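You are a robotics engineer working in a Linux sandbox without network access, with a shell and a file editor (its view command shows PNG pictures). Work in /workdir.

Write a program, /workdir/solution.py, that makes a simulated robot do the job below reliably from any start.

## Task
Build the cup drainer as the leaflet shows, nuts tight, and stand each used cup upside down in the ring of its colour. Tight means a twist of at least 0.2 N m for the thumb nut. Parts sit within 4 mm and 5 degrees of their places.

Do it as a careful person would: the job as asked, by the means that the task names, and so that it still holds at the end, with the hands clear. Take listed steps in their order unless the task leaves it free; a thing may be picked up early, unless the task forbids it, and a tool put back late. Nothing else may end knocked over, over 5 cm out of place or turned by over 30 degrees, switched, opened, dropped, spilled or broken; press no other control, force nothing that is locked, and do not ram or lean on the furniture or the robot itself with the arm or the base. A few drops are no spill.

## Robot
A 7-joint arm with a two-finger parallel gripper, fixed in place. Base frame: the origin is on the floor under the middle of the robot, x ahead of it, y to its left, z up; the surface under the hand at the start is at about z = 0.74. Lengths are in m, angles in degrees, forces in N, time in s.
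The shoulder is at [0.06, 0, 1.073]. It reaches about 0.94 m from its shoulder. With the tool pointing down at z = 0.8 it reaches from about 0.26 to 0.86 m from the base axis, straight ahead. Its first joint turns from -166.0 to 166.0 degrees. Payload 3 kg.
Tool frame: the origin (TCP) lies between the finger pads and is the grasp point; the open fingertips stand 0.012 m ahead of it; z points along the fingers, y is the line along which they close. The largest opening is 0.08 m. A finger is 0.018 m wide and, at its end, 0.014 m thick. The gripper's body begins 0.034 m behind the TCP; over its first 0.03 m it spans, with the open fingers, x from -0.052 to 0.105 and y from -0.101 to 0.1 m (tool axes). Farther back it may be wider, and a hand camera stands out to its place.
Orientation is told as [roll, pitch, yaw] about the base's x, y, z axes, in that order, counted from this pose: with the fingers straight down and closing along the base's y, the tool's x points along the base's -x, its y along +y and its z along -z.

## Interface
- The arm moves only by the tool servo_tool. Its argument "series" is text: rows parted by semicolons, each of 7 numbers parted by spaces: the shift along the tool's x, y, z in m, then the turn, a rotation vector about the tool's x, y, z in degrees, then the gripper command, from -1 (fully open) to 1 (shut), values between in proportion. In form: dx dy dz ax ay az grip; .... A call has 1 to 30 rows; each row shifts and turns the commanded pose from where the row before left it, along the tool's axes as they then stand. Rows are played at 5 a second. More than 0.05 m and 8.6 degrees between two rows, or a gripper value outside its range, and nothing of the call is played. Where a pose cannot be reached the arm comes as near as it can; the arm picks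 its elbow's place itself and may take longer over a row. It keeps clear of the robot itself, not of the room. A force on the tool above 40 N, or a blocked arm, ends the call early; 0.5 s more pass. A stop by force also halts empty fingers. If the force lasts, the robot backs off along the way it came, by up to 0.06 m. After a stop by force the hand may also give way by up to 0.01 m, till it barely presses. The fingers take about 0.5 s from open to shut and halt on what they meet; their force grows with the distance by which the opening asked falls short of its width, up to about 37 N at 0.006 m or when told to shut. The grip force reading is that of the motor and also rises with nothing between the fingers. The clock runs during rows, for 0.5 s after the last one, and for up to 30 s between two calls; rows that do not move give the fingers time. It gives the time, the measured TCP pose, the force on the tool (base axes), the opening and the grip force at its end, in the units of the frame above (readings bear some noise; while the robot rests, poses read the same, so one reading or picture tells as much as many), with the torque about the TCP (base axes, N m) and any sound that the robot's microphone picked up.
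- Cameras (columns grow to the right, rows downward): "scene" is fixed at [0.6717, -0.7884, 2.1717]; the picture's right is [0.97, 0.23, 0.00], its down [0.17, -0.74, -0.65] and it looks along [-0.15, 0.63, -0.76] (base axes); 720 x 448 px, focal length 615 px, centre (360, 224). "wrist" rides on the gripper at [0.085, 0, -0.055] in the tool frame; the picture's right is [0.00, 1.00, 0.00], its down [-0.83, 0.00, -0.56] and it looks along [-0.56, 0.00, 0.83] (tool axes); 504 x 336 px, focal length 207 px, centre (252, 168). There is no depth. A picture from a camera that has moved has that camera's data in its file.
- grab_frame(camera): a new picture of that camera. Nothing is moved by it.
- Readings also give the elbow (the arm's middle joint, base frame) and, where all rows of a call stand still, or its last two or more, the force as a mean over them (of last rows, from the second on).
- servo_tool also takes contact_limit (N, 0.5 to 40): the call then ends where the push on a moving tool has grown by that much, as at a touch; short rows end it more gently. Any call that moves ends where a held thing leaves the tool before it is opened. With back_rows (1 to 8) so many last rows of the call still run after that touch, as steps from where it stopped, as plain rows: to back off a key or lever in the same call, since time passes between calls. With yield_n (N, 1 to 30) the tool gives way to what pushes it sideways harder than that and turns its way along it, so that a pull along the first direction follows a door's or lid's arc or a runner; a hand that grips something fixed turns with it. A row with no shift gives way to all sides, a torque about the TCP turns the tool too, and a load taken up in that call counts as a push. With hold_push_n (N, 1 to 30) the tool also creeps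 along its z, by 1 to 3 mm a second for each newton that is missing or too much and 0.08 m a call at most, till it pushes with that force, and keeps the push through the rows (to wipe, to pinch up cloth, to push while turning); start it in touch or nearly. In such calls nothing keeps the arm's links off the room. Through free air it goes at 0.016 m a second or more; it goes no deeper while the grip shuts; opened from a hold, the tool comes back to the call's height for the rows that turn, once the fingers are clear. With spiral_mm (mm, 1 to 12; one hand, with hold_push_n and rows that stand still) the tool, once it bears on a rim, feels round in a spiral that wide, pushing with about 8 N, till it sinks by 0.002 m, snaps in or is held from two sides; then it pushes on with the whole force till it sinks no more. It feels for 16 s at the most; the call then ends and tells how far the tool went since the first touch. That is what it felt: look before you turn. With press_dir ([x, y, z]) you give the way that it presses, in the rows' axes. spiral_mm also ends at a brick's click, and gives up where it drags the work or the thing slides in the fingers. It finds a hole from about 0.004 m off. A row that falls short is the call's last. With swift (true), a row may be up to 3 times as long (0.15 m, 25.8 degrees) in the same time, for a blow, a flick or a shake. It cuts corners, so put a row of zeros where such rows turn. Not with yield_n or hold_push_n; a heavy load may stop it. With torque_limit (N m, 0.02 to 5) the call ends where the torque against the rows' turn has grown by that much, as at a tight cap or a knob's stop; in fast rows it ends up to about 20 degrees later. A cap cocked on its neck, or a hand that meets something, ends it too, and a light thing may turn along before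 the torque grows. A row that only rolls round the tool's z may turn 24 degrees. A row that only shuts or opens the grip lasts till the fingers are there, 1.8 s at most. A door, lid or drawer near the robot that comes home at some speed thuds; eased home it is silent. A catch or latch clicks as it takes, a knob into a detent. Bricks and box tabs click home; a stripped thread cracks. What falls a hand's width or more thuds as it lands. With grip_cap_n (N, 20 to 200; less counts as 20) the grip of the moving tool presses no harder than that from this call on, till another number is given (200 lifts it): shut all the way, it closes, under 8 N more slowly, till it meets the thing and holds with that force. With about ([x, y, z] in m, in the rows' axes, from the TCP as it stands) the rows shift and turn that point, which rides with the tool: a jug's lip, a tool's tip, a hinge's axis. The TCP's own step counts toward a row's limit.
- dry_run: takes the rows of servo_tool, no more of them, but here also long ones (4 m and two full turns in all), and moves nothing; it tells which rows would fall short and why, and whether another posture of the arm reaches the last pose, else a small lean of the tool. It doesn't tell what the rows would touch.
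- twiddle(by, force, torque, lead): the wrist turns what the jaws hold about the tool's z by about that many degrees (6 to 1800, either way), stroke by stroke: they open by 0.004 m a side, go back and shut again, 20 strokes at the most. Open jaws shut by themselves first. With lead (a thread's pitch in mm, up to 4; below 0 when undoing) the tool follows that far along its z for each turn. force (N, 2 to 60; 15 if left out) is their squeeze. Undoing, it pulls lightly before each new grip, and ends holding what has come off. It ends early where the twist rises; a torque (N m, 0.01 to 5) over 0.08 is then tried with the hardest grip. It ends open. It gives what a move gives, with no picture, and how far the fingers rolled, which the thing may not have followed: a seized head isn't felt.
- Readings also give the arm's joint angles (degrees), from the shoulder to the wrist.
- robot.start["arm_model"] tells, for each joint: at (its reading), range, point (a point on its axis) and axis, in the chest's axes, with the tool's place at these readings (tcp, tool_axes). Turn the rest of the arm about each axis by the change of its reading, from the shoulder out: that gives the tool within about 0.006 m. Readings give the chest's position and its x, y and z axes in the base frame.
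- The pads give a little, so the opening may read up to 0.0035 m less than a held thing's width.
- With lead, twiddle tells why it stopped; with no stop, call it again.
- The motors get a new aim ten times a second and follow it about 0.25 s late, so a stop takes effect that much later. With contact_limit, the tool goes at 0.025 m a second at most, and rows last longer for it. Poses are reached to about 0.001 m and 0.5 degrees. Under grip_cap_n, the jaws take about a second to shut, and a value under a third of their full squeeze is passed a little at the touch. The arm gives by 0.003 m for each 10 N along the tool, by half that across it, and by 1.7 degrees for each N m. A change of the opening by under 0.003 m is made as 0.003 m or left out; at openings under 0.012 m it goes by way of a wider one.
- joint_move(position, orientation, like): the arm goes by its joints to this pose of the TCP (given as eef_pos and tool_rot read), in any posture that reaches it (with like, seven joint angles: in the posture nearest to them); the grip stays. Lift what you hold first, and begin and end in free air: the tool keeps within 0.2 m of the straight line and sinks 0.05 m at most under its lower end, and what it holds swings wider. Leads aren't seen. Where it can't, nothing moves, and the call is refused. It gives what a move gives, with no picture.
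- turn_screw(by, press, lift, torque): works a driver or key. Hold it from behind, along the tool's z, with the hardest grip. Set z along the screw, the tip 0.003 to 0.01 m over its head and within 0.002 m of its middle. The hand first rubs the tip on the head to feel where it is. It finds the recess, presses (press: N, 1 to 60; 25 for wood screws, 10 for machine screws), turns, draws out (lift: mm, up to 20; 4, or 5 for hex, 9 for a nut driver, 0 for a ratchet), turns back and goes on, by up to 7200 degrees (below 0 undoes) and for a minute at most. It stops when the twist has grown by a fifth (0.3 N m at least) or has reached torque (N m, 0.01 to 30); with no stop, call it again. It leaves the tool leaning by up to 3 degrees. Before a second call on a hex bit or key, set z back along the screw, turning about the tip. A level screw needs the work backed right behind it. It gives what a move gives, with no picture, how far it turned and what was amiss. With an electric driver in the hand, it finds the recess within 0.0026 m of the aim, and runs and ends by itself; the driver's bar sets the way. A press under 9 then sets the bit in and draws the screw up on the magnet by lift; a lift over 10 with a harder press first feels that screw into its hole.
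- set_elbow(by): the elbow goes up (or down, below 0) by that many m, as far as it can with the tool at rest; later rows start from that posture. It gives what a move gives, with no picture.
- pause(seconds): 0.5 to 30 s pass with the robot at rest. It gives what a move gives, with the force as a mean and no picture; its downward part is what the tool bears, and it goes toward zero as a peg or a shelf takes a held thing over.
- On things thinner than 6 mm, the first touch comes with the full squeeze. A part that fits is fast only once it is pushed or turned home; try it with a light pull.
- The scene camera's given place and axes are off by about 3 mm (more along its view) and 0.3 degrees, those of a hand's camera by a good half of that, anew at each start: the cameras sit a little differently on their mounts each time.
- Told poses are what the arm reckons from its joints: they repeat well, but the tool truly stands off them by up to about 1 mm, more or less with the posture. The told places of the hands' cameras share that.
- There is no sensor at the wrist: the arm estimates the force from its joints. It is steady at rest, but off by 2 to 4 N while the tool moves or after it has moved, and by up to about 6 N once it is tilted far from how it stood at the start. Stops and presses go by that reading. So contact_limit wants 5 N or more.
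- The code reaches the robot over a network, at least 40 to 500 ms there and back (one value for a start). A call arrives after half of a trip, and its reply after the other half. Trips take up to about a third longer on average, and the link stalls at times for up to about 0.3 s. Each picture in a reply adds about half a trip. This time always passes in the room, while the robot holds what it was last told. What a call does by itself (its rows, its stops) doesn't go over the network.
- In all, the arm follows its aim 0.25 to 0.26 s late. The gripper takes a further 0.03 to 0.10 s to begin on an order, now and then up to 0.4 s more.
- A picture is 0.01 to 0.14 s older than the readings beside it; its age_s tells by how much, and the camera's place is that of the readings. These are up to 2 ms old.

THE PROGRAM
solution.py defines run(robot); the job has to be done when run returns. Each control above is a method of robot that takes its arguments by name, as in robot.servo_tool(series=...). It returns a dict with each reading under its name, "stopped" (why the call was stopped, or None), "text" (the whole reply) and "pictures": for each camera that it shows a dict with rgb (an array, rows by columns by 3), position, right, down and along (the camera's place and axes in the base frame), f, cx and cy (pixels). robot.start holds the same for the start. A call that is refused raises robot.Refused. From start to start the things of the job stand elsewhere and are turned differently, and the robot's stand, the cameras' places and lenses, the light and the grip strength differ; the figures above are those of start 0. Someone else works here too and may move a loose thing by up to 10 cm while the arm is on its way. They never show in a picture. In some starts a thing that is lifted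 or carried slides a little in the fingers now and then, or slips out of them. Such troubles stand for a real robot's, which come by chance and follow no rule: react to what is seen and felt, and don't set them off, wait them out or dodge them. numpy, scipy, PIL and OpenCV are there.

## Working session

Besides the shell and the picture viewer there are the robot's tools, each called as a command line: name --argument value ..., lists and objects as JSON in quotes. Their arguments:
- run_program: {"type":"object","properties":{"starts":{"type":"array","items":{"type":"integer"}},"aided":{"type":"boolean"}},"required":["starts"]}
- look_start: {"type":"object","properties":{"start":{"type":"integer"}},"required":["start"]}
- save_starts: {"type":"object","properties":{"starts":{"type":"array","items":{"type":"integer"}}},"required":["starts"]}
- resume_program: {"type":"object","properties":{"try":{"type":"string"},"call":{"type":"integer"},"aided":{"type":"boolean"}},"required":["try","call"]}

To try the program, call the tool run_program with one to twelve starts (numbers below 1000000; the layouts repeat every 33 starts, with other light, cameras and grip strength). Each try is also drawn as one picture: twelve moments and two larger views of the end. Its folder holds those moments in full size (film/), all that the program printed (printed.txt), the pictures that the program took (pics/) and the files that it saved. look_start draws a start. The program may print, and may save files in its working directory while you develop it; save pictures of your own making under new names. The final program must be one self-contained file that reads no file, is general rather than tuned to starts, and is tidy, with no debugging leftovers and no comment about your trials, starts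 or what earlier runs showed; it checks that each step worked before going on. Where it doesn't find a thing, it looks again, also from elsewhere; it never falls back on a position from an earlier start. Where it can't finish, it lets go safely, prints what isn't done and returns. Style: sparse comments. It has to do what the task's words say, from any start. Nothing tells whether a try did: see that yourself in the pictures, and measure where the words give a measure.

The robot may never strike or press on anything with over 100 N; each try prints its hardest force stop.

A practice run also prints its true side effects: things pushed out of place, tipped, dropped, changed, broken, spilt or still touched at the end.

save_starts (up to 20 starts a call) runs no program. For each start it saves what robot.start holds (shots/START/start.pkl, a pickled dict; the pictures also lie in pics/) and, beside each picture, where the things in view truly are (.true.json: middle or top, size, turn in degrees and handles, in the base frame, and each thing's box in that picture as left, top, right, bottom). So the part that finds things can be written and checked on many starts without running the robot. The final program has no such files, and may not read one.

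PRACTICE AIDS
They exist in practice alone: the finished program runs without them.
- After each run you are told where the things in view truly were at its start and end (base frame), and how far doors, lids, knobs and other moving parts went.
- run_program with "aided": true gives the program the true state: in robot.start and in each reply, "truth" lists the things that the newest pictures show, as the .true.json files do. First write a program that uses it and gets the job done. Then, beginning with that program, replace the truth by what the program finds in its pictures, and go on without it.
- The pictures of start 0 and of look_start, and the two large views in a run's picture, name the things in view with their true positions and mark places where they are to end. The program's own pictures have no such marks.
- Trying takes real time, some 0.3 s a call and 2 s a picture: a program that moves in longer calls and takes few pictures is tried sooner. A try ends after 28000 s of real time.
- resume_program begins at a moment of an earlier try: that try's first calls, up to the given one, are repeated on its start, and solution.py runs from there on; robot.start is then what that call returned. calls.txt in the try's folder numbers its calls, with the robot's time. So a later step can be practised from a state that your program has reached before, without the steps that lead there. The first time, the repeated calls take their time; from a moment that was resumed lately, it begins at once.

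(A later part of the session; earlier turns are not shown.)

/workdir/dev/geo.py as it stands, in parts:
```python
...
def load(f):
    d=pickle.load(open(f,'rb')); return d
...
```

```bash
cd /workdir; ls; ls src dev; cat src/a_head.py src/a2_things.py
```

```text
dev
pics
runs
shots
solution.py
src
start0
view
dev:
build.py
col.py
fit0.py
fit1.py
geo.py
lib0.py
m3.pkl
mont.py
pk.py
sheet.py
t1.py
t2.py
t3.py
truths.py
x1.py
x2.py
xlib.py

src:
a2_things.py
a_head.py
b_arm.py
c_view.py
d_find.py
"""Builds the cup drainer of the leaflet and stands the used cups upside down in its rings."""
from dataclasses import dataclass, replace

import cv2
import numpy as np
from scipy.ndimage import map_coordinates
from scipy.optimize import least_squares
from scipy.spatial.transform import Rotation

X, Y, UP = np.eye(3)
FINGERS_DOWN = np.diag([-1.0, 1.0, -1.0])
CAMERA_AT = np.array([0.085, 0.0, -0.055])
CAMERA_LOOK = np.array([-0.562, 0.0, 0.827])
TABLE = 0.740
BASE_TOP = 0.760


class Trouble(Exception):
    """A step went wrong; it may work when tried again."""


def norm(v):
    return np.linalg.norm(v, axis=-1)


def unit(v):
    return v / (norm(v)[..., None] + 1e-12)


def dot(a, b):
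    return np.sum(a * b, axis=-1)


def turn(axis, degrees):
    return Rotation.from_rotvec(unit(axis) * np.radians(degrees)[..., None]).as_matrix()


def angle(a, b):
    return np.degrees(np.arccos(np.clip(dot(unit(a), unit(b)), -1, 1)))


def heading(degrees):
    a = np.radians(degrees)
    return np.stack([np.cos(a), np.sin(a), 0 * a], -1)


def bearing(v):
    return np.degrees(np.arctan2(v[..., 1], v[..., 0]))


def tool(yaw, tilt=0.0):
    """Tool axes; the camera points against the yaw, and a positive tilt lowers it."""
    return turn(UP, yaw) @ turn(Y, -tilt) @ FINGERS_DOWN


def grid(*values):
    return [g.ravel() for g in np.meshgrid(*values, indexing="ij")]


# ---------------------------------------------------------------- the kit

ROD_X, ROD_TOP = 0.142, 0.893
PLATE_ON_TABLE, PLATE_ON_SPACERS = 0.782, 0.877
RING_X = {"orange": -0.082, "teal": 0.0, "green": 0.082}
LEAFLET_SLOPE = np.array([0.0, np.sin(np.radians(28)), np.cos(np.radians(28))])


@dataclass(frozen=True)
class Kind:
    """A sort of thing; the round ones are cones about their local z, centred on the origin."""
    name: str
    colour: str = ""
    height: float = 0.0
    foot: float = 0.0
    top: float = 0.0
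    lip: float = 0.0
    collar: float = 0.0

    def radius(self, z):
        return self.foot + (self.top - self.foot) * np.clip(z / self.height + 0.5, 0, 1)

    def depth(self, rise):
        """How far the lowest point lies under the centre when the axis has this upward part."""
        side, end = np.sqrt(np.maximum(0, 1 - rise ** 2)), self.height / 2
        return np.max([self.foot * side + end * rise, (self.top + self.lip) * side - end * rise,
                       0.6 * self.foot * side + (end + self.collar) * rise], 0)

    @property
    def lying_rise(self):
        return np.sin(np.arctan2(self.top + self.lip - self.foot, self.height))


BASE, HOPPER, LEAFLET, PEG_BOARD = Kind("base"), Kind("hopper"), Kind("leaflet"), Kind("peg board")
BEAKER = Kind("beaker", "grey", 0.070, 0.0241, 0.029)
SPACER = Kind("spacer", "black", 0.075, 0.010, 0.010)
NUT = Kind("nut", "black", 0.011, 0.014, 0.014, collar=0.004)
CUPS = [Kind(f"{colour} cup", colour, 0.080, 0.0222, 0.0337, lip=0.0016) for colour in RING_X]


def axes_about(axis):
    """Axes with the given z and a level y."""
    level = np.cross(UP, axis)
    y = unit(np.where(norm(level)[..., None] < 1e-6, Y, level))
    return np.stack([np.cross(y, axis), y, axis], -1)


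@dataclass
class Thing:
    """A thing's pose, or a batch of poses. The origins of base and hopper lie in their top faces."""
    kind: Kind
    centre: np.ndarray
    axes: np.ndarray

    @property
    def axis(self):
        return self.axes[..., 2]

    @property
    def tilt(self):
        return angle(self.axis, UP)

    def __getitem__(self, index):
        return Thing(self.kind, self.centre[index], self.axes[index])

    def point(self, local):
        return self.centre + np.asarray(local, float) @ self.axes.T

    def local(self, points):
        return (points - self.centre) @ self.axes

    def seen_from(self, p, R):
        return Thing(self.kind, (self.centre - p) @ R, R.T @ self.axes)

    def carried_by(self, p, R):
        return Thing(self.kind, p + R @ self.centre, R @ self.axes)

    def shifted(self, by):
        return replace(self, centre=self.centre + by)

    def flipped(self):
        return replace(self, axes=self.axes * [-1, 1, -1])

    def solids(self):
        kind = self.kind

        def box(centre, half, axes=np.eye(3)):
            return Solid(self.point(centre), self.axes @ axes, np.array(half))

        def post(x, y, z0, z1, radius, taper=0.0):
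            return Solid(self.point([x, y, (z0 + z1) / 2]), self.axes, np.array([radius, radius, (z1 - z0) / 2]), taper)

        if kind is BASE:
            return [box([0, 0, -0.01], [0.165, 0.05, 0.01]), post(0, 0, 0, 0.006, 0.0305),
                    *(post(x, 0, 0, ROD_TOP - BASE_TOP, 0.004) for x in (-ROD_X, ROD_X))]
        if kind is HOPPER:
            return [box([0, 0, -0.021], [0.16, 0.025, 0.021]), box([0, 0, -0.015], [0.124, 0.042, 0.015]),
                    *(post(x, 0, 0, 0.008, 0.041) for x in RING_X.values())]
        if kind is PEG_BOARD:
            return [box([0, 0, 0.005], [0.095, 0.025, 0.005]), *(post(x, 0, 0, 0.026, 0.004) for x in (0.025, 0.075))]
        if kind is LEAFLET:
            back = np.cross(LEAFLET_SLOPE, X)
            return [box(0.145 * LEAFLET_SLOPE + 0.04 * back, [0.212, 0.04, 0.16], np.array([X, back, LEAFLET_SLOPE]).T)]
        wide = kind.top + kind.lip
        return [post(0, 0, -kind.height / 2, kind.height / 2, (kind.foot + wide) / 2, (wide - kind.foot) / kind.height)]

    def balls(self):
        """Rows of centre and radius that roughly fill the thing."""
        kind = self.kind
        if kind is HOPPER:
            points, radius = patch(np.linspace(-0.142, 0.142, 13), [-0.02, 0.02], -0.02), 0.024
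        else:
            radius = min(0.007, kind.height / 2)
            heights = np.linspace(-1, 1, int(kind.height / 0.02) + 2) * (kind.height / 2 - radius)
            points = np.vstack([circle(z * UP, kind.radius(z) + kind.lip - radius, int(kind.top / 0.003) + 2) for z in heights])
        return np.column_stack([self.point(points), np.full(len(points), radius)])


@dataclass
class Solid:
    """A box or, with a taper, a cone about its local z."""
    centre: np.ndarray
    axes: np.ndarray
    half: np.ndarray
    taper: float = None

    def distance(self, points):
        local = (points - self.centre) @ self.axes
        if self.taper is None:
            gap = np.abs(local) - self.half
        else:
            radius = self.half[0] + self.taper * np.clip(local[..., 2], -self.half[2], self.half[2])
            gap = np.stack([norm(local[..., :2]) - radius, np.abs(local[..., 2]) - self.half[2]], -1)
        return norm(np.maximum(gap, 0)) + np.minimum(gap.max(-1), 0)

    @property
    def extent(self):
        return np.abs(self.axes) @ (self.half + np.array([1, 1, 0]) * (self.taper or 0) * self.half[2])


def patch(xs, ys, z):
    x, y = grid(xs, ys)
    return np.stack([x, y, 0 * x + z], 1)


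def circle(centre, radius, n=24):
    return np.asarray(centre) + radius * heading(np.arange(n) * 360 / n)
```

```bash
cd /workdir; cat src/b_arm.py src/c_view.py
```

```text
# ---------------------------------------------------------------- the arm

class Chain:
    """Forward and inverse kinematics for batches of postures."""

    def __init__(self, start):
        model = start["arm_model"]
        chest, axes = np.array(start["chest position"]), np.array(start["chest axes"])
        self.at = np.array(model["at"])
        self.points = chest + np.array(model["point"]) @ axes
        self.axes = unit(np.array(model["axis"]) @ axes)
        self.tcp = chest + np.array(model["tcp"]) @ axes
        self.tool = (np.array(model["tool_axes"]) @ axes).T
        self.low, self.high = (np.array(model["range"]) + [7, -7]).T
        self.low[3] = max(self.low[3], 40)

    def forward(self, q):
        R, t = np.tile(np.eye(3), (len(q), 1, 1)), np.zeros((len(q), 3))
        points, axes = [], []
        for point, axis, change in zip(self.points, self.axes, (q - self.at).T):
            points.append(R @ point + t)
            axes.append(R @ axis)
            R = R @ turn(axis, change)
            t = points[-1] - R @ point
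        return R @ self.tcp + t, R @ self.tool, np.stack(points, 1), np.stack(axes, 1)

    def first_guess(self, p, R):
        wrist = p - 0.2 * R[:, :, 2] - self.points[0]
        q = np.tile([0.0, 15, 0, 105, 0, 60, 0], (len(p), 1))
        q[:, 0] = bearing(wrist)
        twist = Rotation.from_matrix(self.forward(q)[1].transpose(0, 2, 1) @ R).as_quat()
        middle = (self.low[6] + self.high[6]) / 2
        q[:, 6] = (2 * np.degrees(np.arctan2(twist[:, 2], twist[:, 3])) - middle + 180) % 360 - 180 + middle
        return q

    def solve(self, p, R, seed=None):
        """Postures for the poses, and which of them get there."""
        q = np.clip(self.first_guess(p, R) if seed is None else seed, self.low, self.high)
        for step in range(40):
            at, axes_now, points, axes = self.forward(q)
            twist = Rotation.from_matrix(R @ axes_now.transpose(0, 2, 1)).as_rotvec()
            error = np.hstack([p - at, 0.25 * twist])
            if step > 8 and norm(error).max() < 1e-4:
                break
            J = np.concatenate([np.cross(axes, at[:, None] - points), 0.25 * axes], 2)
            J = J * np.where((q <= self.low) | (q >= self.high), 0.3, 1.0)[..., None]
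            pull = np.radians(-q) * [0, 0, 0.15, 0, 0.03, 0, 0] * (seed is None and step < 25)
            rest = error - np.einsum("nj,njk->nk", pull, J)
            weights = np.linalg.solve(J.transpose(0, 2, 1) @ J + 3e-4 * np.eye(6), rest[..., None])
            change = np.degrees((J @ weights)[..., 0] + pull)
            q = np.clip(q + change * np.minimum(1, 25 / (np.abs(change).max(1, keepdims=True) + 1e-9)),
                        self.low, self.high)
        return q, norm(error) < 1e-3


class Arm:
    """The robot's controls, with the commanded pose kept track of."""

    def __init__(self, robot):
        self.robot = robot
        self.chain = Chain(robot.start)
        self.read(robot.start)
        self.aim, self.aim_R = self.p, self.R
        self.grip = -1.0

    def read(self, reply):
        self.reply = reply
        self.p = np.array(reply["eef_pos"])
        self.R = Rotation.from_euler("xyz", reply["tool_rot"], degrees=True).as_matrix() @ FINGERS_DOWN
        self.q = np.array(reply["joint angles"])
        self.width = reply["grip_width"]
        self.force = np.array(reply.get("mean force", reply["contact_force"]))
        self.torque = np.array(reply["ft_torque"])
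        return reply.get("stopped")

    def play(self, rows, **options):
        for i in range(0, len(rows), 30):
            series = "; ".join(" ".join(f"{v:.5f}" for v in (*row, self.grip)) for row in rows[i:i + 30])
            stopped = self.read(self.robot.servo_tool(series=series, **options))
            if stopped:
                return stopped
        return None

    def line(self, p, R=None, step=0.025, **options):
        """Moves straight to a pose; returns why it was stopped, if it was."""
        R = self.aim_R if R is None else R
        shift = p - self.aim
        twist = Rotation.from_matrix(self.aim_R.T @ R).as_rotvec(degrees=True)
        n = int(max(1, np.ceil(norm(shift) / step), np.ceil(norm(twist) / 7)))
        rows = [[*(shift / n @ self.aim_R @ turn(twist, norm(twist) * i / n)), *twist / n] for i in range(n)]
        stopped = self.play(rows, **options)
        if not stopped:
            self.aim, self.aim_R = p, R
        elif "row's line" in stopped and norm(twist) < 1:
            self.aim = self.aim + shift * np.clip(dot(self.p - self.aim, shift) / (dot(shift, shift) + 1e-12), 0, 1)
        else:
            self.aim, self.aim_R = self.p, self.R
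        return stopped

    def swing(self, p, R, q):
        """Goes by the joints to a pose, in the given posture."""
        rpy = Rotation.from_matrix(R @ FINGERS_DOWN).as_euler("xyz", degrees=True)
        stopped = self.read(self.robot.joint_move(position=p.tolist(), orientation=rpy.tolist(), like=q.tolist()))
        self.aim, self.aim_R = (self.p, self.R) if stopped else (p, R)
        return stopped

    def jaws(self, width, **options):
        self.grip = float(np.clip(1 - width / 0.04, -1, 1))
        return self.play([[0] * 6], **options)

    def wait(self, rows=2):
        return self.play([[0] * 6] * rows)


# ---------------------------------------------------------------- pictures

def ramp(x, zero, one):
    return np.clip((x - zero) / (one - zero), 0, 1)


def colour_maps(rgb):
    """How well each pixel fits each material, with the table's green as the reference."""
    light = np.log(cv2.GaussianBlur(rgb, (0, 0), 0.6) + 4)
    chroma = light[..., [0, 2]] - light[..., [1]]
    green, level = np.array([-0.19, -0.2]), np.log(140)
    for reach in (0.16, 0.12, 0.08):
        near = norm(chroma[::3, ::3] - green) < reach
        if near.mean() > 0.02:
            green, level = np.median(chroma[::3, ::3][near], 0), np.median(light[::3, ::3, 1][near])
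    red, blue = np.moveaxis(chroma - green - [0.17, 0.16], -1, 0)
    bright, tint = light.max(2) - level, np.hypot(red, blue)
    maps = {
        "table": ramp(np.hypot(red + 0.17, blue + 0.16), 0.13, 0.07) * ramp(bright, -1.0, -0.7),
        "black": ramp(bright, -0.35, -0.65) * ramp(tint, 0.36, 0.2)
        * np.maximum(ramp(red + blue, -0.3, -0.16), ramp(bright, -0.8, -1.1)),
        "grey": ramp(tint, 0.15, 0.07) * ramp(bright, -0.85, -0.55),
        "white": ramp(tint, 0.2, 0.1) * ramp(bright, -0.25, 0.1),
        "wood": ramp(red, 0.04, 0.12) * ramp(red, 0.62, 0.45) * ramp(blue, -0.1, -0.2) * ramp(bright, -0.8, -0.5),
        "red": ramp(red, 0.4, 0.6) * ramp(blue + 0.2 * red, -0.05, 0.05),
        "orange": ramp(red, 0.3, 0.55) * ramp(blue + 0.2 * red, 0, -0.12),
        "teal": ramp(red - blue, -0.12, -0.35) * ramp(red, -0.15, -0.3),
        "green": ramp(blue - red, -0.08, -0.22) * ramp(blue, -0.22, -0.36) * ramp(red, 0.05, -0.08),
    }
    return {name: m.astype(np.float32) for name, m in maps.items()}


class View:
    """A picture with its camera; mount is the correction of the camera's told pose."""

    def __init__(self, picture, mount, jaws=None):
        rgb = np.asarray(picture["rgb"], np.float32)
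        self.rgb = cv2.GaussianBlur(rgb, (0, 0), 0.7)
        self.f, self.middle = picture["f"], np.array([picture["cx"], picture["cy"]]) - 0.5
        self.told_at = np.array(picture["position"])
        left, _, right = np.linalg.svd(np.array([picture[k] for k in ("right", "down", "along")]).T)
        self.told_axes = left @ right
        self.mount = mount
        self.on_hand = jaws is not None
        self.open = np.zeros(self.rgb.shape[:2], np.float32)
        self.open[2:-2, 2:-2] = 1
        if self.on_hand:
            self.hide_fingers(jaws)
        self.maps = {name: m * self.open for name, m in colour_maps(rgb).items()}

    @property
    def at(self):
        return self.told_at + self.told_axes @ self.mount[:3]

    @property
    def axes(self):
        return self.told_axes @ Rotation.from_rotvec(self.mount[3:]).as_matrix()

    def hide_fingers(self, jaws):
        camera = np.array([Y, np.cross(CAMERA_LOOK, Y), CAMERA_LOOK]).T
        for side in (-1, 1):
            for spans in (([-0.013, 0.013], [-0.003, 0.018], [0.015, -0.012]),
                          ([-0.014, 0.014], [0.0, 0.03], [-0.008, -0.05])):
                x, y, z = grid(*spans)
                corners = (np.stack([x, side * (y + jaws / 2), z], 1) - CAMERA_AT) @ camera
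                self.cover(self.open, self.middle + self.f * corners[:, :2] / corners[:, 2:], 0)

    @staticmethod
    def cover(image, pixels, value):
        cv2.fillConvexPoly(image, cv2.convexHull(np.clip(np.rint(pixels), -5000, 5000).astype(np.int32)), value)

    def pixels(self, points):
        local = (points - self.at) @ self.axes
        return np.where(local[..., 2:] > 0.01, self.middle + self.f * local[..., :2] / np.maximum(local[..., 2:], 0.01), -1e4)

    @staticmethod
    def sample(image, pixels):
        return map_coordinates(image, [pixels[..., 1], pixels[..., 0]], order=1)

    def colour(self, name, points):
        return self.sample(self.maps[name], self.pixels(points))
```

```bash
cd /workdir; cat src/d_find.py
```

```text
# ---------------------------------------------------------------- finding flat things by their colour patterns

def border(half_x, half_y, z):
    return np.vstack([patch(np.linspace(-half_x, half_x, 11), [-half_y, half_y], z),
                      patch([-half_x, half_x], np.linspace(-half_y, half_y, 7)[1:-1], z)])


def on_leaflet(xs, heights):
    x, s = grid(xs, heights)
    return x[:, None] * X + s[:, None] * LEAFLET_SLOPE


# Rows of colour, weight and the local points at which the colour is looked for.
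PATTERNS = {
    BASE: [("wood", 0.5, border(0.158, 0.043, 0)), ("wood", -0.7, border(0.175, 0.06, -0.01)),
           ("wood", 0.5, patch([-0.12, -0.08, -0.045, 0.045, 0.08, 0.12], [-0.012, 0.012], 0)),
           ("white", 0.5, circle(0.006 * UP, 0.028, 12)), ("wood", -0.3, circle(0.006 * UP, 0.028, 12))],
    HOPPER: [*((colour, 0.4, circle([x, 0, 0.007], 0.039, 16)) for colour, x in RING_X.items()),
             ("grey", 0.3, patch([-0.154, -0.13, 0.13, 0.154], [-0.018, 0.018], 0)),
             ("grey", 0.3, np.vstack([circle([x, 0, 0], 0.024, 6) for x in RING_X.values()]))],
    PEG_BOARD: [("wood", 1.0, border(0.09, 0.02, 0.01)), ("wood", -1.0, border(0.102, 0.032, 0.005))],
    LEAFLET: [("white", 0.5, on_leaflet(np.linspace(-0.2, 0.2, 15), [0.007])),
              ("white", -0.5, patch(np.linspace(-0.2, 0.2, 15), [-0.007], 0)),
              ("white", 0.5, on_leaflet([-0.204, 0.204], np.linspace(0.01, 0.1, 4))),
              ("white", -0.5, on_leaflet([-0.218, 0.218], np.linspace(0.01, 0.1, 4))),
              ("table", -1.0, on_leaflet(np.linspace(-0.2, 0.2, 5), [0.03, 0.1, 0.2]))],
}


def flat(kind, poses):
    """Level things from rows of x, y, z and yaw."""
    return Thing(kind, poses[..., :3], turn(UP, poses[..., 3]))


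def pattern_match(things, view):
    return sum(weight * view.colour(colour, points @ np.swapaxes(things.axes, -1, -2) + things.centre[..., None, :]).mean(-1)
               for colour, weight, points in PATTERNS[things.kind])


def best_flat(kind, views, points, yaws):
    """The pose about the given points that fits the kind's pattern best, and how well."""
    if not len(points):
        return None, 0.0
    index, yaw = grid(np.arange(len(points)), yaws)
    poses = np.column_stack([points[index], yaw])
    offsets = [0, -1, 1, -2, 2]
    steps = np.stack(grid(offsets, offsets, [0], offsets), 1) * [0.006, 0.006, 0, 2.5]
    for scale in (1, 0.6, 0.35, 0.2, 0):
        scores = sum(pattern_match(flat(kind, poses), view) for view in views)
        best = poses[np.argmax(scores)]
        poses = best + scale * steps
    return flat(kind, best), scores.max()


def showing(colour, views, z, share):
    """Points at a height, within the arm's range, whose surroundings show the colour."""
    cells = np.arange(-1.15, 1.15, 0.012)
    points = patch(cells, cells, z)
    seen = [cv2.blur(view.colour(colour, points).reshape(len(cells), -1), (5, 5)).ravel() for view in views]
    return points[(np.sort(seen, 0)[-2:].mean(0) > share) & (np.abs(norm(points[:, :2]) - 0.66) < 0.48)]


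# ---------------------------------------------------------------- finding round things by their outlines

def outline(things, eye, n):
    """Points and tangents on the foot's arc, the top's arc and the two sides, and each point's share."""
    kind, axis, centre = things.kind, things.axis[..., None, :], things.centre[..., None, :]
    along = dot(eye - centre, axis)
    aside = eye - centre - along[..., None] * axis
    front = unit(aside)
    across = np.cross(axis, front)
    taper = (kind.top - kind.foot) / kind.height
    graze = np.arccos(np.clip((kind.radius(0) + taper * along) / (norm(aside) + 1e-9), -1, 1))
    t = (np.arange(n) + 0.5) / n * 2 - 1
    points, tangents, shares = [], [], []
    for end, radius in ((-1, kind.foot), (1, kind.top + kind.lip)):
        facing = end * along > kind.height / 2
        span = np.where(facing, np.pi - graze, graze)
        a = (np.pi * facing + span * t)[..., None]
        points.append(centre + end * kind.height / 2 * axis + radius * (np.cos(a) * front + np.sin(a) * across))
        tangents.append(np.cos(a) * across - np.sin(a) * front)
        shares.append(2 * span * radius + 0 * t)
    for side in (-1, 1):
        radial = np.cos(graze)[..., None] * front + side * np.sin(graze)[..., None] * across
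        z = 0.45 * kind.height * t[:, None]
        points.append(centre + z * axis + kind.radius(z) * radial)
        tangents.append(unit(axis + taper * radial) + 0 * z)
        shares.append(kind.height * np.sin(graze) * norm(aside) / norm(eye - centre) + 0 * t)
    points, tangents, shares = np.concatenate(points, -2), np.concatenate(tangents, -2), np.concatenate(shares, -1)
    outward = dot(np.cross(tangents, points - eye), points - centre)
    return points, tangents * np.sign(outward)[..., None], shares / shares.sum(-1, keepdims=True)


def outline_match(things, view, slack=0.0):
    """The colour's share just inside the outline, less its share just outside."""
    kind = things.kind
    points, tangents, shares = outline(things, view.at, 6)
    rays = points - view.at
    step = np.maximum(1.8 * norm(rays) / view.f, slack)[..., None]
    outward = unit(np.cross(tangents, rays))
    inside = view.colour(kind.colour, points - (step + 3 * kind.lip) * outward)
    return dot(shares, inside - view.colour(kind.colour, points + step * outward))


def match(thing, view):
    return pattern_match(thing, view) if thing.kind in PATTERNS else outline_match(thing, view)


def trial_axes(kind):
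    rises = [kind.lying_rise] + ([0.7] if kind is SPACER else [])
    turns = np.arange(0, 360, 20.0)
    axes = [UP[None], -UP[None]] + [np.sqrt(1 - rise ** 2) * heading(turns) + rise * UP for rise in rises]
    axes = np.vstack(axes)
    if kind.foot == kind.top:
        axes = axes[axes @ [0.01, 0.001, 1] > 0]
    return axes_about(axes)


def round_candidates(kind, views, points, count=4):
    """Well separated poses about the given centres whose outlines fit the colour best."""
    cover = sum(view.colour(kind.colour, points + offset) for view in views
                for offset in 0.5 * kind.foot * np.array([X, -X, Y, -Y])) / 4
    order = np.argsort(-cover)[:500]
    points = points[order[cover[order] > 0.6 * min(2, len(views))]]
    axes = trial_axes(kind)
    which, turned = grid(np.arange(len(points)), np.arange(len(axes)))
    things = Thing(kind, points[which], axes[turned])
    things = things[things.centre[:, 2] - kind.depth(things.axis[:, 2]) > TABLE - 0.006]
    if not len(things.centre):
        return []
    scores = sum(np.maximum(0, outline_match(things, view, 0.3 * kind.foot)) for view in views)
    found = []
    while len(found) < count and scores.max() > 0.3:
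        found.append(things[np.argmax(scores)])
        scores[(norm(things.centre - found[-1].centre) < 0.025) & (angle(things.axis, found[-1].axis) < 40)] = 0
    return found


# ---------------------------------------------------------------- fitting poses to edges

def wall_edge(x, radius, height, side, eye, n=30):
    """The outline of a ring's outer (side 1) or inner (-1) wall: its foot where it faces the eye, else its top."""
    points = circle(x * X, radius, n)
    outward = side * unit(points - x * X)
    return points + height * UP * (dot(outward, eye - points) < 0)[:, None], np.cross(outward, UP)


def straight_edge(a, b, n):
    a, b = np.array(a), np.array(b)
    return a + np.linspace(0.06, 0.94, n)[:, None] * (b - a), np.tile(unit(b - a), (n, 1))


def edges(thing, eye):
    """Rows of the colour inside an edge (if it is known), its points and its tangents."""
    kind = thing.kind
    if kind is BASE:
        corners = patch([-0.165, 0.165], [-0.05, 0.05], 0)[[0, 1, 3, 2, 0]]
        local = [(None, *straight_edge(a, b, n)) for a, b, n in zip(corners, corners[1:], (10, 26, 10, 26))]
        local += [("white", *wall_edge(0, radius, 0.006, side, thing.local(eye))) for radius, side in ((0.0305, 1), (0.02525, -1))]
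        for x in (-ROD_X, ROD_X):
            rod = Thing(Kind("rod", "", 0.05, 0.004, 0.004), np.array([x, 0, ROD_TOP - BASE_TOP - 0.026]), np.eye(3))
            local.append((None, *(a[16:] for a in outline(rod, thing.local(eye), 8)[:2])))
    elif kind is HOPPER:
        local = [(colour, *wall_edge(x, radius, 0.008, side, thing.local(eye)))
                 for colour, x in RING_X.items() for radius, side in ((0.04085, 1), (0.0373, -1))]
        for s in (-1, 1):
            local += [(None, *wall_edge(s * ROD_X, 0.00485, 0, -1, eye, 12)),
                      (None, *straight_edge([-0.124, s * 0.042, 0], [0.124, s * 0.042, 0], 16)),
                      (None, *straight_edge([s * 0.16, -0.025, 0], [s * 0.16, 0.025, 0], 10)),
                      *((None, *straight_edge([s * 0.126, y, 0], [s * 0.16, y, 0], 6)) for y in (-0.025, 0.025))]
    else:
        points, tangents, shares = outline(thing, eye, 16)
        colours = [kind.colour, "white" if kind.lip else kind.colour, kind.colour, kind.colour]
        return [(colour, points[i:i + 16], tangents[i:i + 16])
                for colour, i in zip(colours, range(0, 64, 16)) if shares[i] > 0.004]
    return [(colour, thing.point(points), tangents @ thing.axes.T) for colour, points, tangents in local]


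def trace_edge(view, colour, points, tangents, reach):
    """The pixels of the strongest edges across the expected ones, with their normals and weights."""
    pixels = view.pixels(points)
    normals = unit(view.pixels(points + 1e-4 * tangents) - pixels)[:, ::-1] * [1, -1]
    offsets = np.arange(-reach - 0.5, reach + 0.6, 0.25)
    probes = pixels[:, None] + offsets[:, None] * normals[:, None]
    profile = cv2.remap(view.rgb, probes.astype(np.float32), None, cv2.INTER_CUBIC)
    strength = norm(profile[:, 4:] - profile[:, :-4])
    probes, offsets = probes[:, 2:-2], offsets[2:-2]
    merit = 1 - 0.3 * (offsets / reach) ** 2 + 0 * strength
    if colour:
        inner, outer = (view.sample(view.maps[colour], probes + d * normals[:, None]) for d in (-1.7, 1.7))
        merit = merit * (0.15 + np.clip(inner - outer, 0, 0.6))
    rows, best = np.arange(len(points)), np.argmax(strength * merit, 1)
    near = np.abs(np.arange(len(offsets)) - best[:, None]) <= 3
    peak = near * np.maximum(strength - 0.75 * strength[rows, best, None], 0) + 1e-9 * near
    found = pixels + (peak @ offsets / peak.sum(1))[:, None] * normals
    weights = ramp(strength[rows, best], 4, 12) * ramp(merit[rows, best], 0.1, 0.4)
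    return found, normals, weights * (view.sample(view.open, found) > 0.99) * (np.abs(offsets[best]) < reach)


def refine(thing, views, shift=0.005, twist=8.0, frame=np.eye(3), reaches=(4, 2.5, 1.5, 1.5), mounts=()):
    """Fits a pose to the edges. shift and twist are its freedom along and about the frame's axes;
    the given camera mounts are corrected too."""
    freedom = np.concatenate([np.broadcast_to(shift, 3), np.radians(np.broadcast_to(twist, 3))])
    mount_freedom = np.array([0.002] * 3 + [0.004] * 3)

    def moved(x):
        for i, mount in enumerate(mounts, 1):
            mount[:] = x[6 * i:6 * i + 6] * mount_freedom
        change = (x[:6] * freedom).reshape(2, 3) @ frame.T
        return Thing(thing.kind, thing.centre + change[0], Rotation.from_rotvec(change[1]).as_matrix() @ thing.axes)

    def misfit(x):
        now = moved(x)
        gaps = [weights * dot(view.pixels(now.point(local)) - found, normals) / 0.4
                for view, local, found, normals, weights in traces]
        return np.concatenate([np.sign(g) * np.sqrt(np.log1p(g ** 2)) for g in gaps] + [x])

    x = np.concatenate([np.zeros(6), *(mount / mount_freedom for mount in mounts)])
    for reach in reaches:
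        now, traces = moved(x), []
        for view in views:
            parts = [(now.local(points), *trace_edge(view, colour, points, tangents, reach))
                     for colour, points, tangents in edges(now, view.at)]
            traces.append((view, *map(np.concatenate, zip(*parts))))
        x = least_squares(misfit, x, diff_step=None, max_nfev=12, xtol=1e-3, ftol=1e-3).x
    return moved(x)
```

```bash
cd /workdir; cat dev/build.py dev/xlib.py dev/x2.py dev/t2.py dev/t3.py dev/mont.py dev/pk.py
```

```text
import sys
open('/workdir/solution.py','w').write(''.join(open(f if '/' in f else f'/workdir/src/{f}.py').read() for f in sys.argv[1:]))

import pickle, time
np.set_printoptions(precision=4,suppress=True,linewidth=200)
def see(a,name,what='',cam='wrist'):
    d=a.robot.grab_frame(camera=cam); pickle.dump({'pic':dict(d['pictures'][cam]),'p':a.p,'R':a.R,'truth':d.get('truth')},open(name+'.pkl','wb'))
    out=None
    for t in d.get('truth') or []:
        if what in t['name']: print('   T',name,t['name'],t['centre'],t['size'],'yaw',t['yaw'],'tilt',t['tilt'],t['foot_top_z']); out=t
    return out
def st(a,m='',s=None): print(m,'p',a.p,'err',((a.p-a.aim)*1000).round(1),Rotation.from_matrix(a.R@a.aim_R.T).as_rotvec(degrees=True).round(1),'F',a.force,a.torque,'w',a.width,a.reply['gripper_force'],'q',a.q,'t',a.reply['time_s'],s or '')
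def jm(a,p,R):
    q,ok=a.chain.solve(p[None],R[None]); s=a.swing(p,R,q[0]); st(a,f'jm {ok[0]} {q[0].round(0)}',s)
def go(a,p,R=None,**k):
    s=a.line(p,R,**k); st(a,'go',s); return s
B=np.array([0.4812,0.3964,0]); U=heading(-45.06); N=np.cross(UP,U)
def run(robot):
    a=Arm(robot); P=robot.start['pictures']
    b=find_base([View(P['scene'],np.zeros(6)),View(P['wrist'],np.zeros(6),0.08)])
    pickle.dump({'pic':dict(P['scene']),'truth':robot.start.get('truth'),'base':b},open('scene.pkl','wb'))
    for i,(x,y,z,yaw) in enumerate([(-0.22,-0.07,1.04,-10),(-0.1,0.0,1.0,-80),(0.0,-0.06,1.04,0),(0.1,0.0,1.0,80),(0.3,-0.04,1.04,10)]):
        p=placed(np.array([[x,y,z]]),b)[0]; R=tool(b[2]+90+yaw)
        q,ok=a.chain.solve(p[None],R[None])
        if not ok[0]: print('unreach',i); continue
        try: a.swing(p,R,q[0])
        except robot.Refused as e: print(i,e); continue
        see(a,f'v{i}','zzz')
import pickle,time,sys,json,glob,os
exec(''.join(open(f'/workdir/src/{f}.py').read() for f in ('a_head','a2_things','b_arm','c_view','d_find')))
np.set_printoptions(precision=4,suppress=True,linewidth=200)
def loadrun(D):
    ms,mw=np.zeros(6),np.zeros(6); sc=pickle.load(open(D+'/scene.pkl','rb')); V=[View(sc['pic'],ms)]; T=list(sc['truth'])
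    for f in sorted(glob.glob(D+'/v*.pkl')):
        d=pickle.load(open(f,'rb')); V.append(View(d['pic'],mw,0.08)); T+=d['truth']
    T=list({(t['name'],tuple(t['centre'])):t for t in T}.values())
    return V,T,ms,mw
RUNS=['/workdir/runs/014_start0']+[d for d in sorted(glob.glob('/workdir/runs/015_start*')) if '14' not in d[-2:]]
if __name__=='__main__':
  for D in RUNS:
    V,T,ms,mw=loadrun(D); t0=time.time()
    b,s=best_flat(BASE,V,showing('wood',V,BASE_TOP,0.2),np.arange(0,180,6.))
    if dot(b.axes[:,1],b.centre)<0: b.axes=b.axes*[-1,-1,1]
    b=refine(b,V,[0.005,0.005,0.0005],[0.1,0.1,2],mounts=(mw,ms))
    print(D[-7:],b.centre,bearing(b.axes[:,0]).round(2),'mw',(mw*1000).round(1),'ms',(ms*1000).round(1),round(time.time()-t0,1))
    def tr(n): return [t for t in T if n in t['name']]
    h,s=best_flat(HOPPER,V,showing('teal',V,0.79,0.05),np.arange(0,360,8.)); h0=h
    h=Thing(HOPPER,h.centre*[1,1,0]+UP*0.782,h.axes); h=refine(h,V,twist=3)
    t=tr('hopper')[0]; out=f" hop {s:.1f} {((h.centre-t['centre']-UP*0.017)*1000).round(1)} {bearing(h.axes[:,0])-t['yaw']:.1f} {h.tilt:.1f}"
    pts=showing('wood',V,0.75,0.4); l=np.abs(b.local(pts)); pts=pts[(l[:,0]>0.175)|(l[:,1]>0.06)]
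    p,s=best_flat(PEG_BOARD,V,pts,np.arange(0,180,8.)); t=tr('peg')[0]
    E=None
    pts[:,2]=TABLE; p,s=best_flat(PEG_BOARD,V,pts,np.arange(0,180,8.))
    out+=f" peg {s:.1f} {((p.centre-t['centre'])[:2]*1000).round(1)} {(bearing(p.axes[:,0])-t['yaw'])%180:.1f}"
    pts=b.point(patch(np.arange(-0.9,0.9,0.02),np.arange(0.08,0.4,0.012),-0.02)); yaws=bearing(b.axes[:,0])+np.arange(-24,25,4.)
    for k in range(2):
        L,s=best_flat(LEAFLET,V,pts,yaws); pts=pts[norm(pts-L.centre)>0.38]
        out+=f" L {s:.1f} {b.local(L.centre)[:2].round(2)}"
        for t in tr('leaflet'):
            if norm(L.centre[:2]-t['centre'][:2])<0.2: out+=f" e{(L.local(np.array(t['centre']))[:2]*1000).round()} {bearing(L.axes[:,0])-t['yaw']:.1f}"
    print(out,round(time.time()-t0,1))
exec(open('/workdir/dev/t2.py').read().split("if __name__")[0])
def taxis(t):
    return t['tilt']
for D in RUNS:
    V,T,ms,mw=loadrun(D); t0=time.time()
    b,s=best_flat(BASE,V,showing('wood',V,BASE_TOP,0.2),np.arange(0,180,6.))
    if dot(b.axes[:,1],b.centre)<0: b.axes=b.axes*[-1,-1,1]
    b=refine(b,V,[0.005,0.005,0.0005],[0.1,0.1,2],mounts=(mw,ms))
    out=D[-7:]; found=[]
    for kind,n in [(k,1) for k in CUPS]+[(BEAKER,1),(SPACER,2),(NUT,2)]:
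        st=0.006 if kind.foot<0.02 else 0.01
        zs=TABLE+kind.depth(kind.lying_rise if kind is not NUT else 1.)+np.arange(0,0.046 if kind is SPACER else 0.03,st)
        x,y,z=grid(np.arange(-0.33,0.6,st),np.arange(-0.25,0.33,st),zs-0.76); pts=b.point(np.stack([x,y,z],1))
        for i in range(n):
            for f in found: pts=pts[f.solids()[0].distance(pts)>0.6*min(kind.foot,kind.height/2)]
            C=[refine(c,V,0.005,10) for c in round_candidates(kind,V,pts,3)]
            S=[sum(max(0,match(c,v)) for v in V) for c in C]
            if not C: out+=f'\n  {kind.name} NONE'; continue
            c=C[int(np.argmax(S))]; found.append(c)
            t=min([t for t in T if kind.name in t['name']],key=lambda t:norm(c.centre-t['centre']))
            e=(c.centre-c.axis*kind.collar/2-t['centre'])*1000
            out+=f" |{kind.name[:3]} {max(S):.1f} {e.round().astype(int)} {c.tilt:.0f}"+(f"/{t['tilt']}" if t['tilt'] else '')
    print(out,round(time.time()-t0,1))
import sys, cv2, numpy as np
out=sys.argv[1]; sc=float(sys.argv[2]); cols=int(sys.argv[3])
ims=[]
for f in sys.argv[4:]:
    im=cv2.imread(f); im=cv2.resize(im,None,fx=sc,fy=sc,interpolation=cv2.INTER_CUBIC if sc>1 else cv2.INTER_AREA)
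    cv2.putText(im,f.split('/')[-1][:-4],(4,14),0,0.5,(0,255,255),1); ims.append(im)
h=max(i.shape[0] for i in ims); w=max(i.shape[1] for i in ims)
rows=(len(ims)+cols-1)//cols
M=np.zeros((rows*h,cols*w,3),np.uint8)
for k,i in enumerate(ims): M[k//cols*h:k//cols*h+i.shape[0],k%cols*w:k%cols*w+i.shape[1]]=i
cv2.imwrite(out,M)
import sys, cv2, numpy as np, pickle
out=sys.argv[1]; sc=float(sys.argv[2]); cols=int(sys.argv[3]); D=sys.argv[4]
ims=[]
for f in sys.argv[5:]:
    im=pickle.load(open(f'{D}/{f}.pkl','rb'))['pic']['rgb'][...,::-1]; im=cv2.resize(im,None,fx=sc,fy=sc,interpolation=cv2.INTER_CUBIC if sc>1 else cv2.INTER_AREA)
    cv2.putText(im,f,(4,14),0,0.5,(0,255,255),1); ims.append(im)
h=max(i.shape[0] for i in ims); w=max(i.shape[1] for i in ims)
rows=(len(ims)+cols-1)//cols
M=np.zeros((rows*h,cols*w,3),np.uint8)
for k,i in enumerate(ims): M[k//cols*h:k//cols*h+i.shape[0],k%cols*w:k%cols*w+i.shape[1]]=i
cv2.imwrite(out,M)
```

View /workdir/start0/pics/000_scene.png

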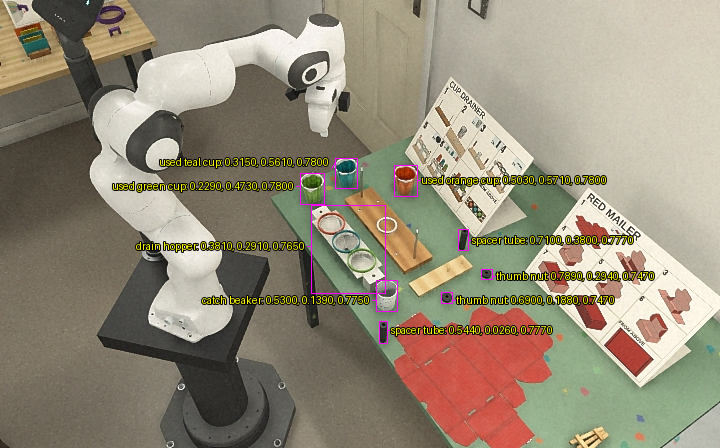

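```bash
cd /workdir; python dev/pk.py view/a.png 1 3 runs/015_start16 v0 v1 v2 v3 v4; python - <<'E'
import json
for t in json.load(open('/workdir/shots/16/pics/000_scene.true.json'))[:30] if 0 else []: pass
import pickle
d=pickle.load(open('/workdir/runs/015_start16/scene.pkl','rb'))
for t in d['truth']: print({k:v for k,v in t.items() if k not in('box',)})
E
```

```text
{'name': 'catch beaker', 'centre': [0.541, -0.179, 0.775], 'size': [0.058, 0.057, 0.07], 'yaw': -170.0, 'tilt': 0, 'foot_top_z': [0.74, 0.81]}
{'name': 'drain hopper', 'centre': [0.548, 0.104, 0.765], 'size': [0.32, 0.084, 0.05], 'yaw': -91.0, 'tilt': 0, 'foot_top_z': [0.74, 0.79]}
{'name': 'spacer tube', 'centre': [0.665, -0.141, 0.787], 'size': [0.019, 0.019, 0.075], 'yaw': 17.0, 'tilt': 0, 'foot_top_z': [0.75, 0.825]}
{'name': 'spacer tube', 'centre': [0.605, -0.109, 0.777], 'size': [0.019, 0.019, 0.075], 'yaw': -156.0, 'tilt': 0, 'foot_top_z': [0.74, 0.815]}
{'name': 'used orange cup', 'centre': [0.815, 0.182, 0.78], 'size': [0.071, 0.069, 0.08], 'yaw': -138.0, 'tilt': 0, 'foot_top_z': [0.74, 0.82]}
{'name': 'used teal cup', 'centre': [0.758, 0.3, 0.78], 'size': [0.071, 0.069, 0.08], 'yaw': 73.0, 'tilt': 0, 'foot_top_z': [0.74, 0.82]}
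{'name': 'used green cup', 'centre': [0.541, 0.35, 0.78], 'size': [0.071, 0.069, 0.08], 'yaw': -49.0, 'tilt': 0, 'foot_top_z': [0.74, 0.82]}
{'name': 'thumb nut', 'centre': [0.616, -0.161, 0.747], 'size': [0.027, 0.027, 0.015], 'yaw': -167.0, 'tilt': 0, 'foot_top_z': [0.74, 0.755]}
{'name': 'thumb nut', 'centre': [0.705, -0.099, 0.75], 'size': [0.027, 0.027, 0.015], 'yaw': -179.0, 'tilt': 19, 'foot_top_z': [0.738, 0.762]}
```

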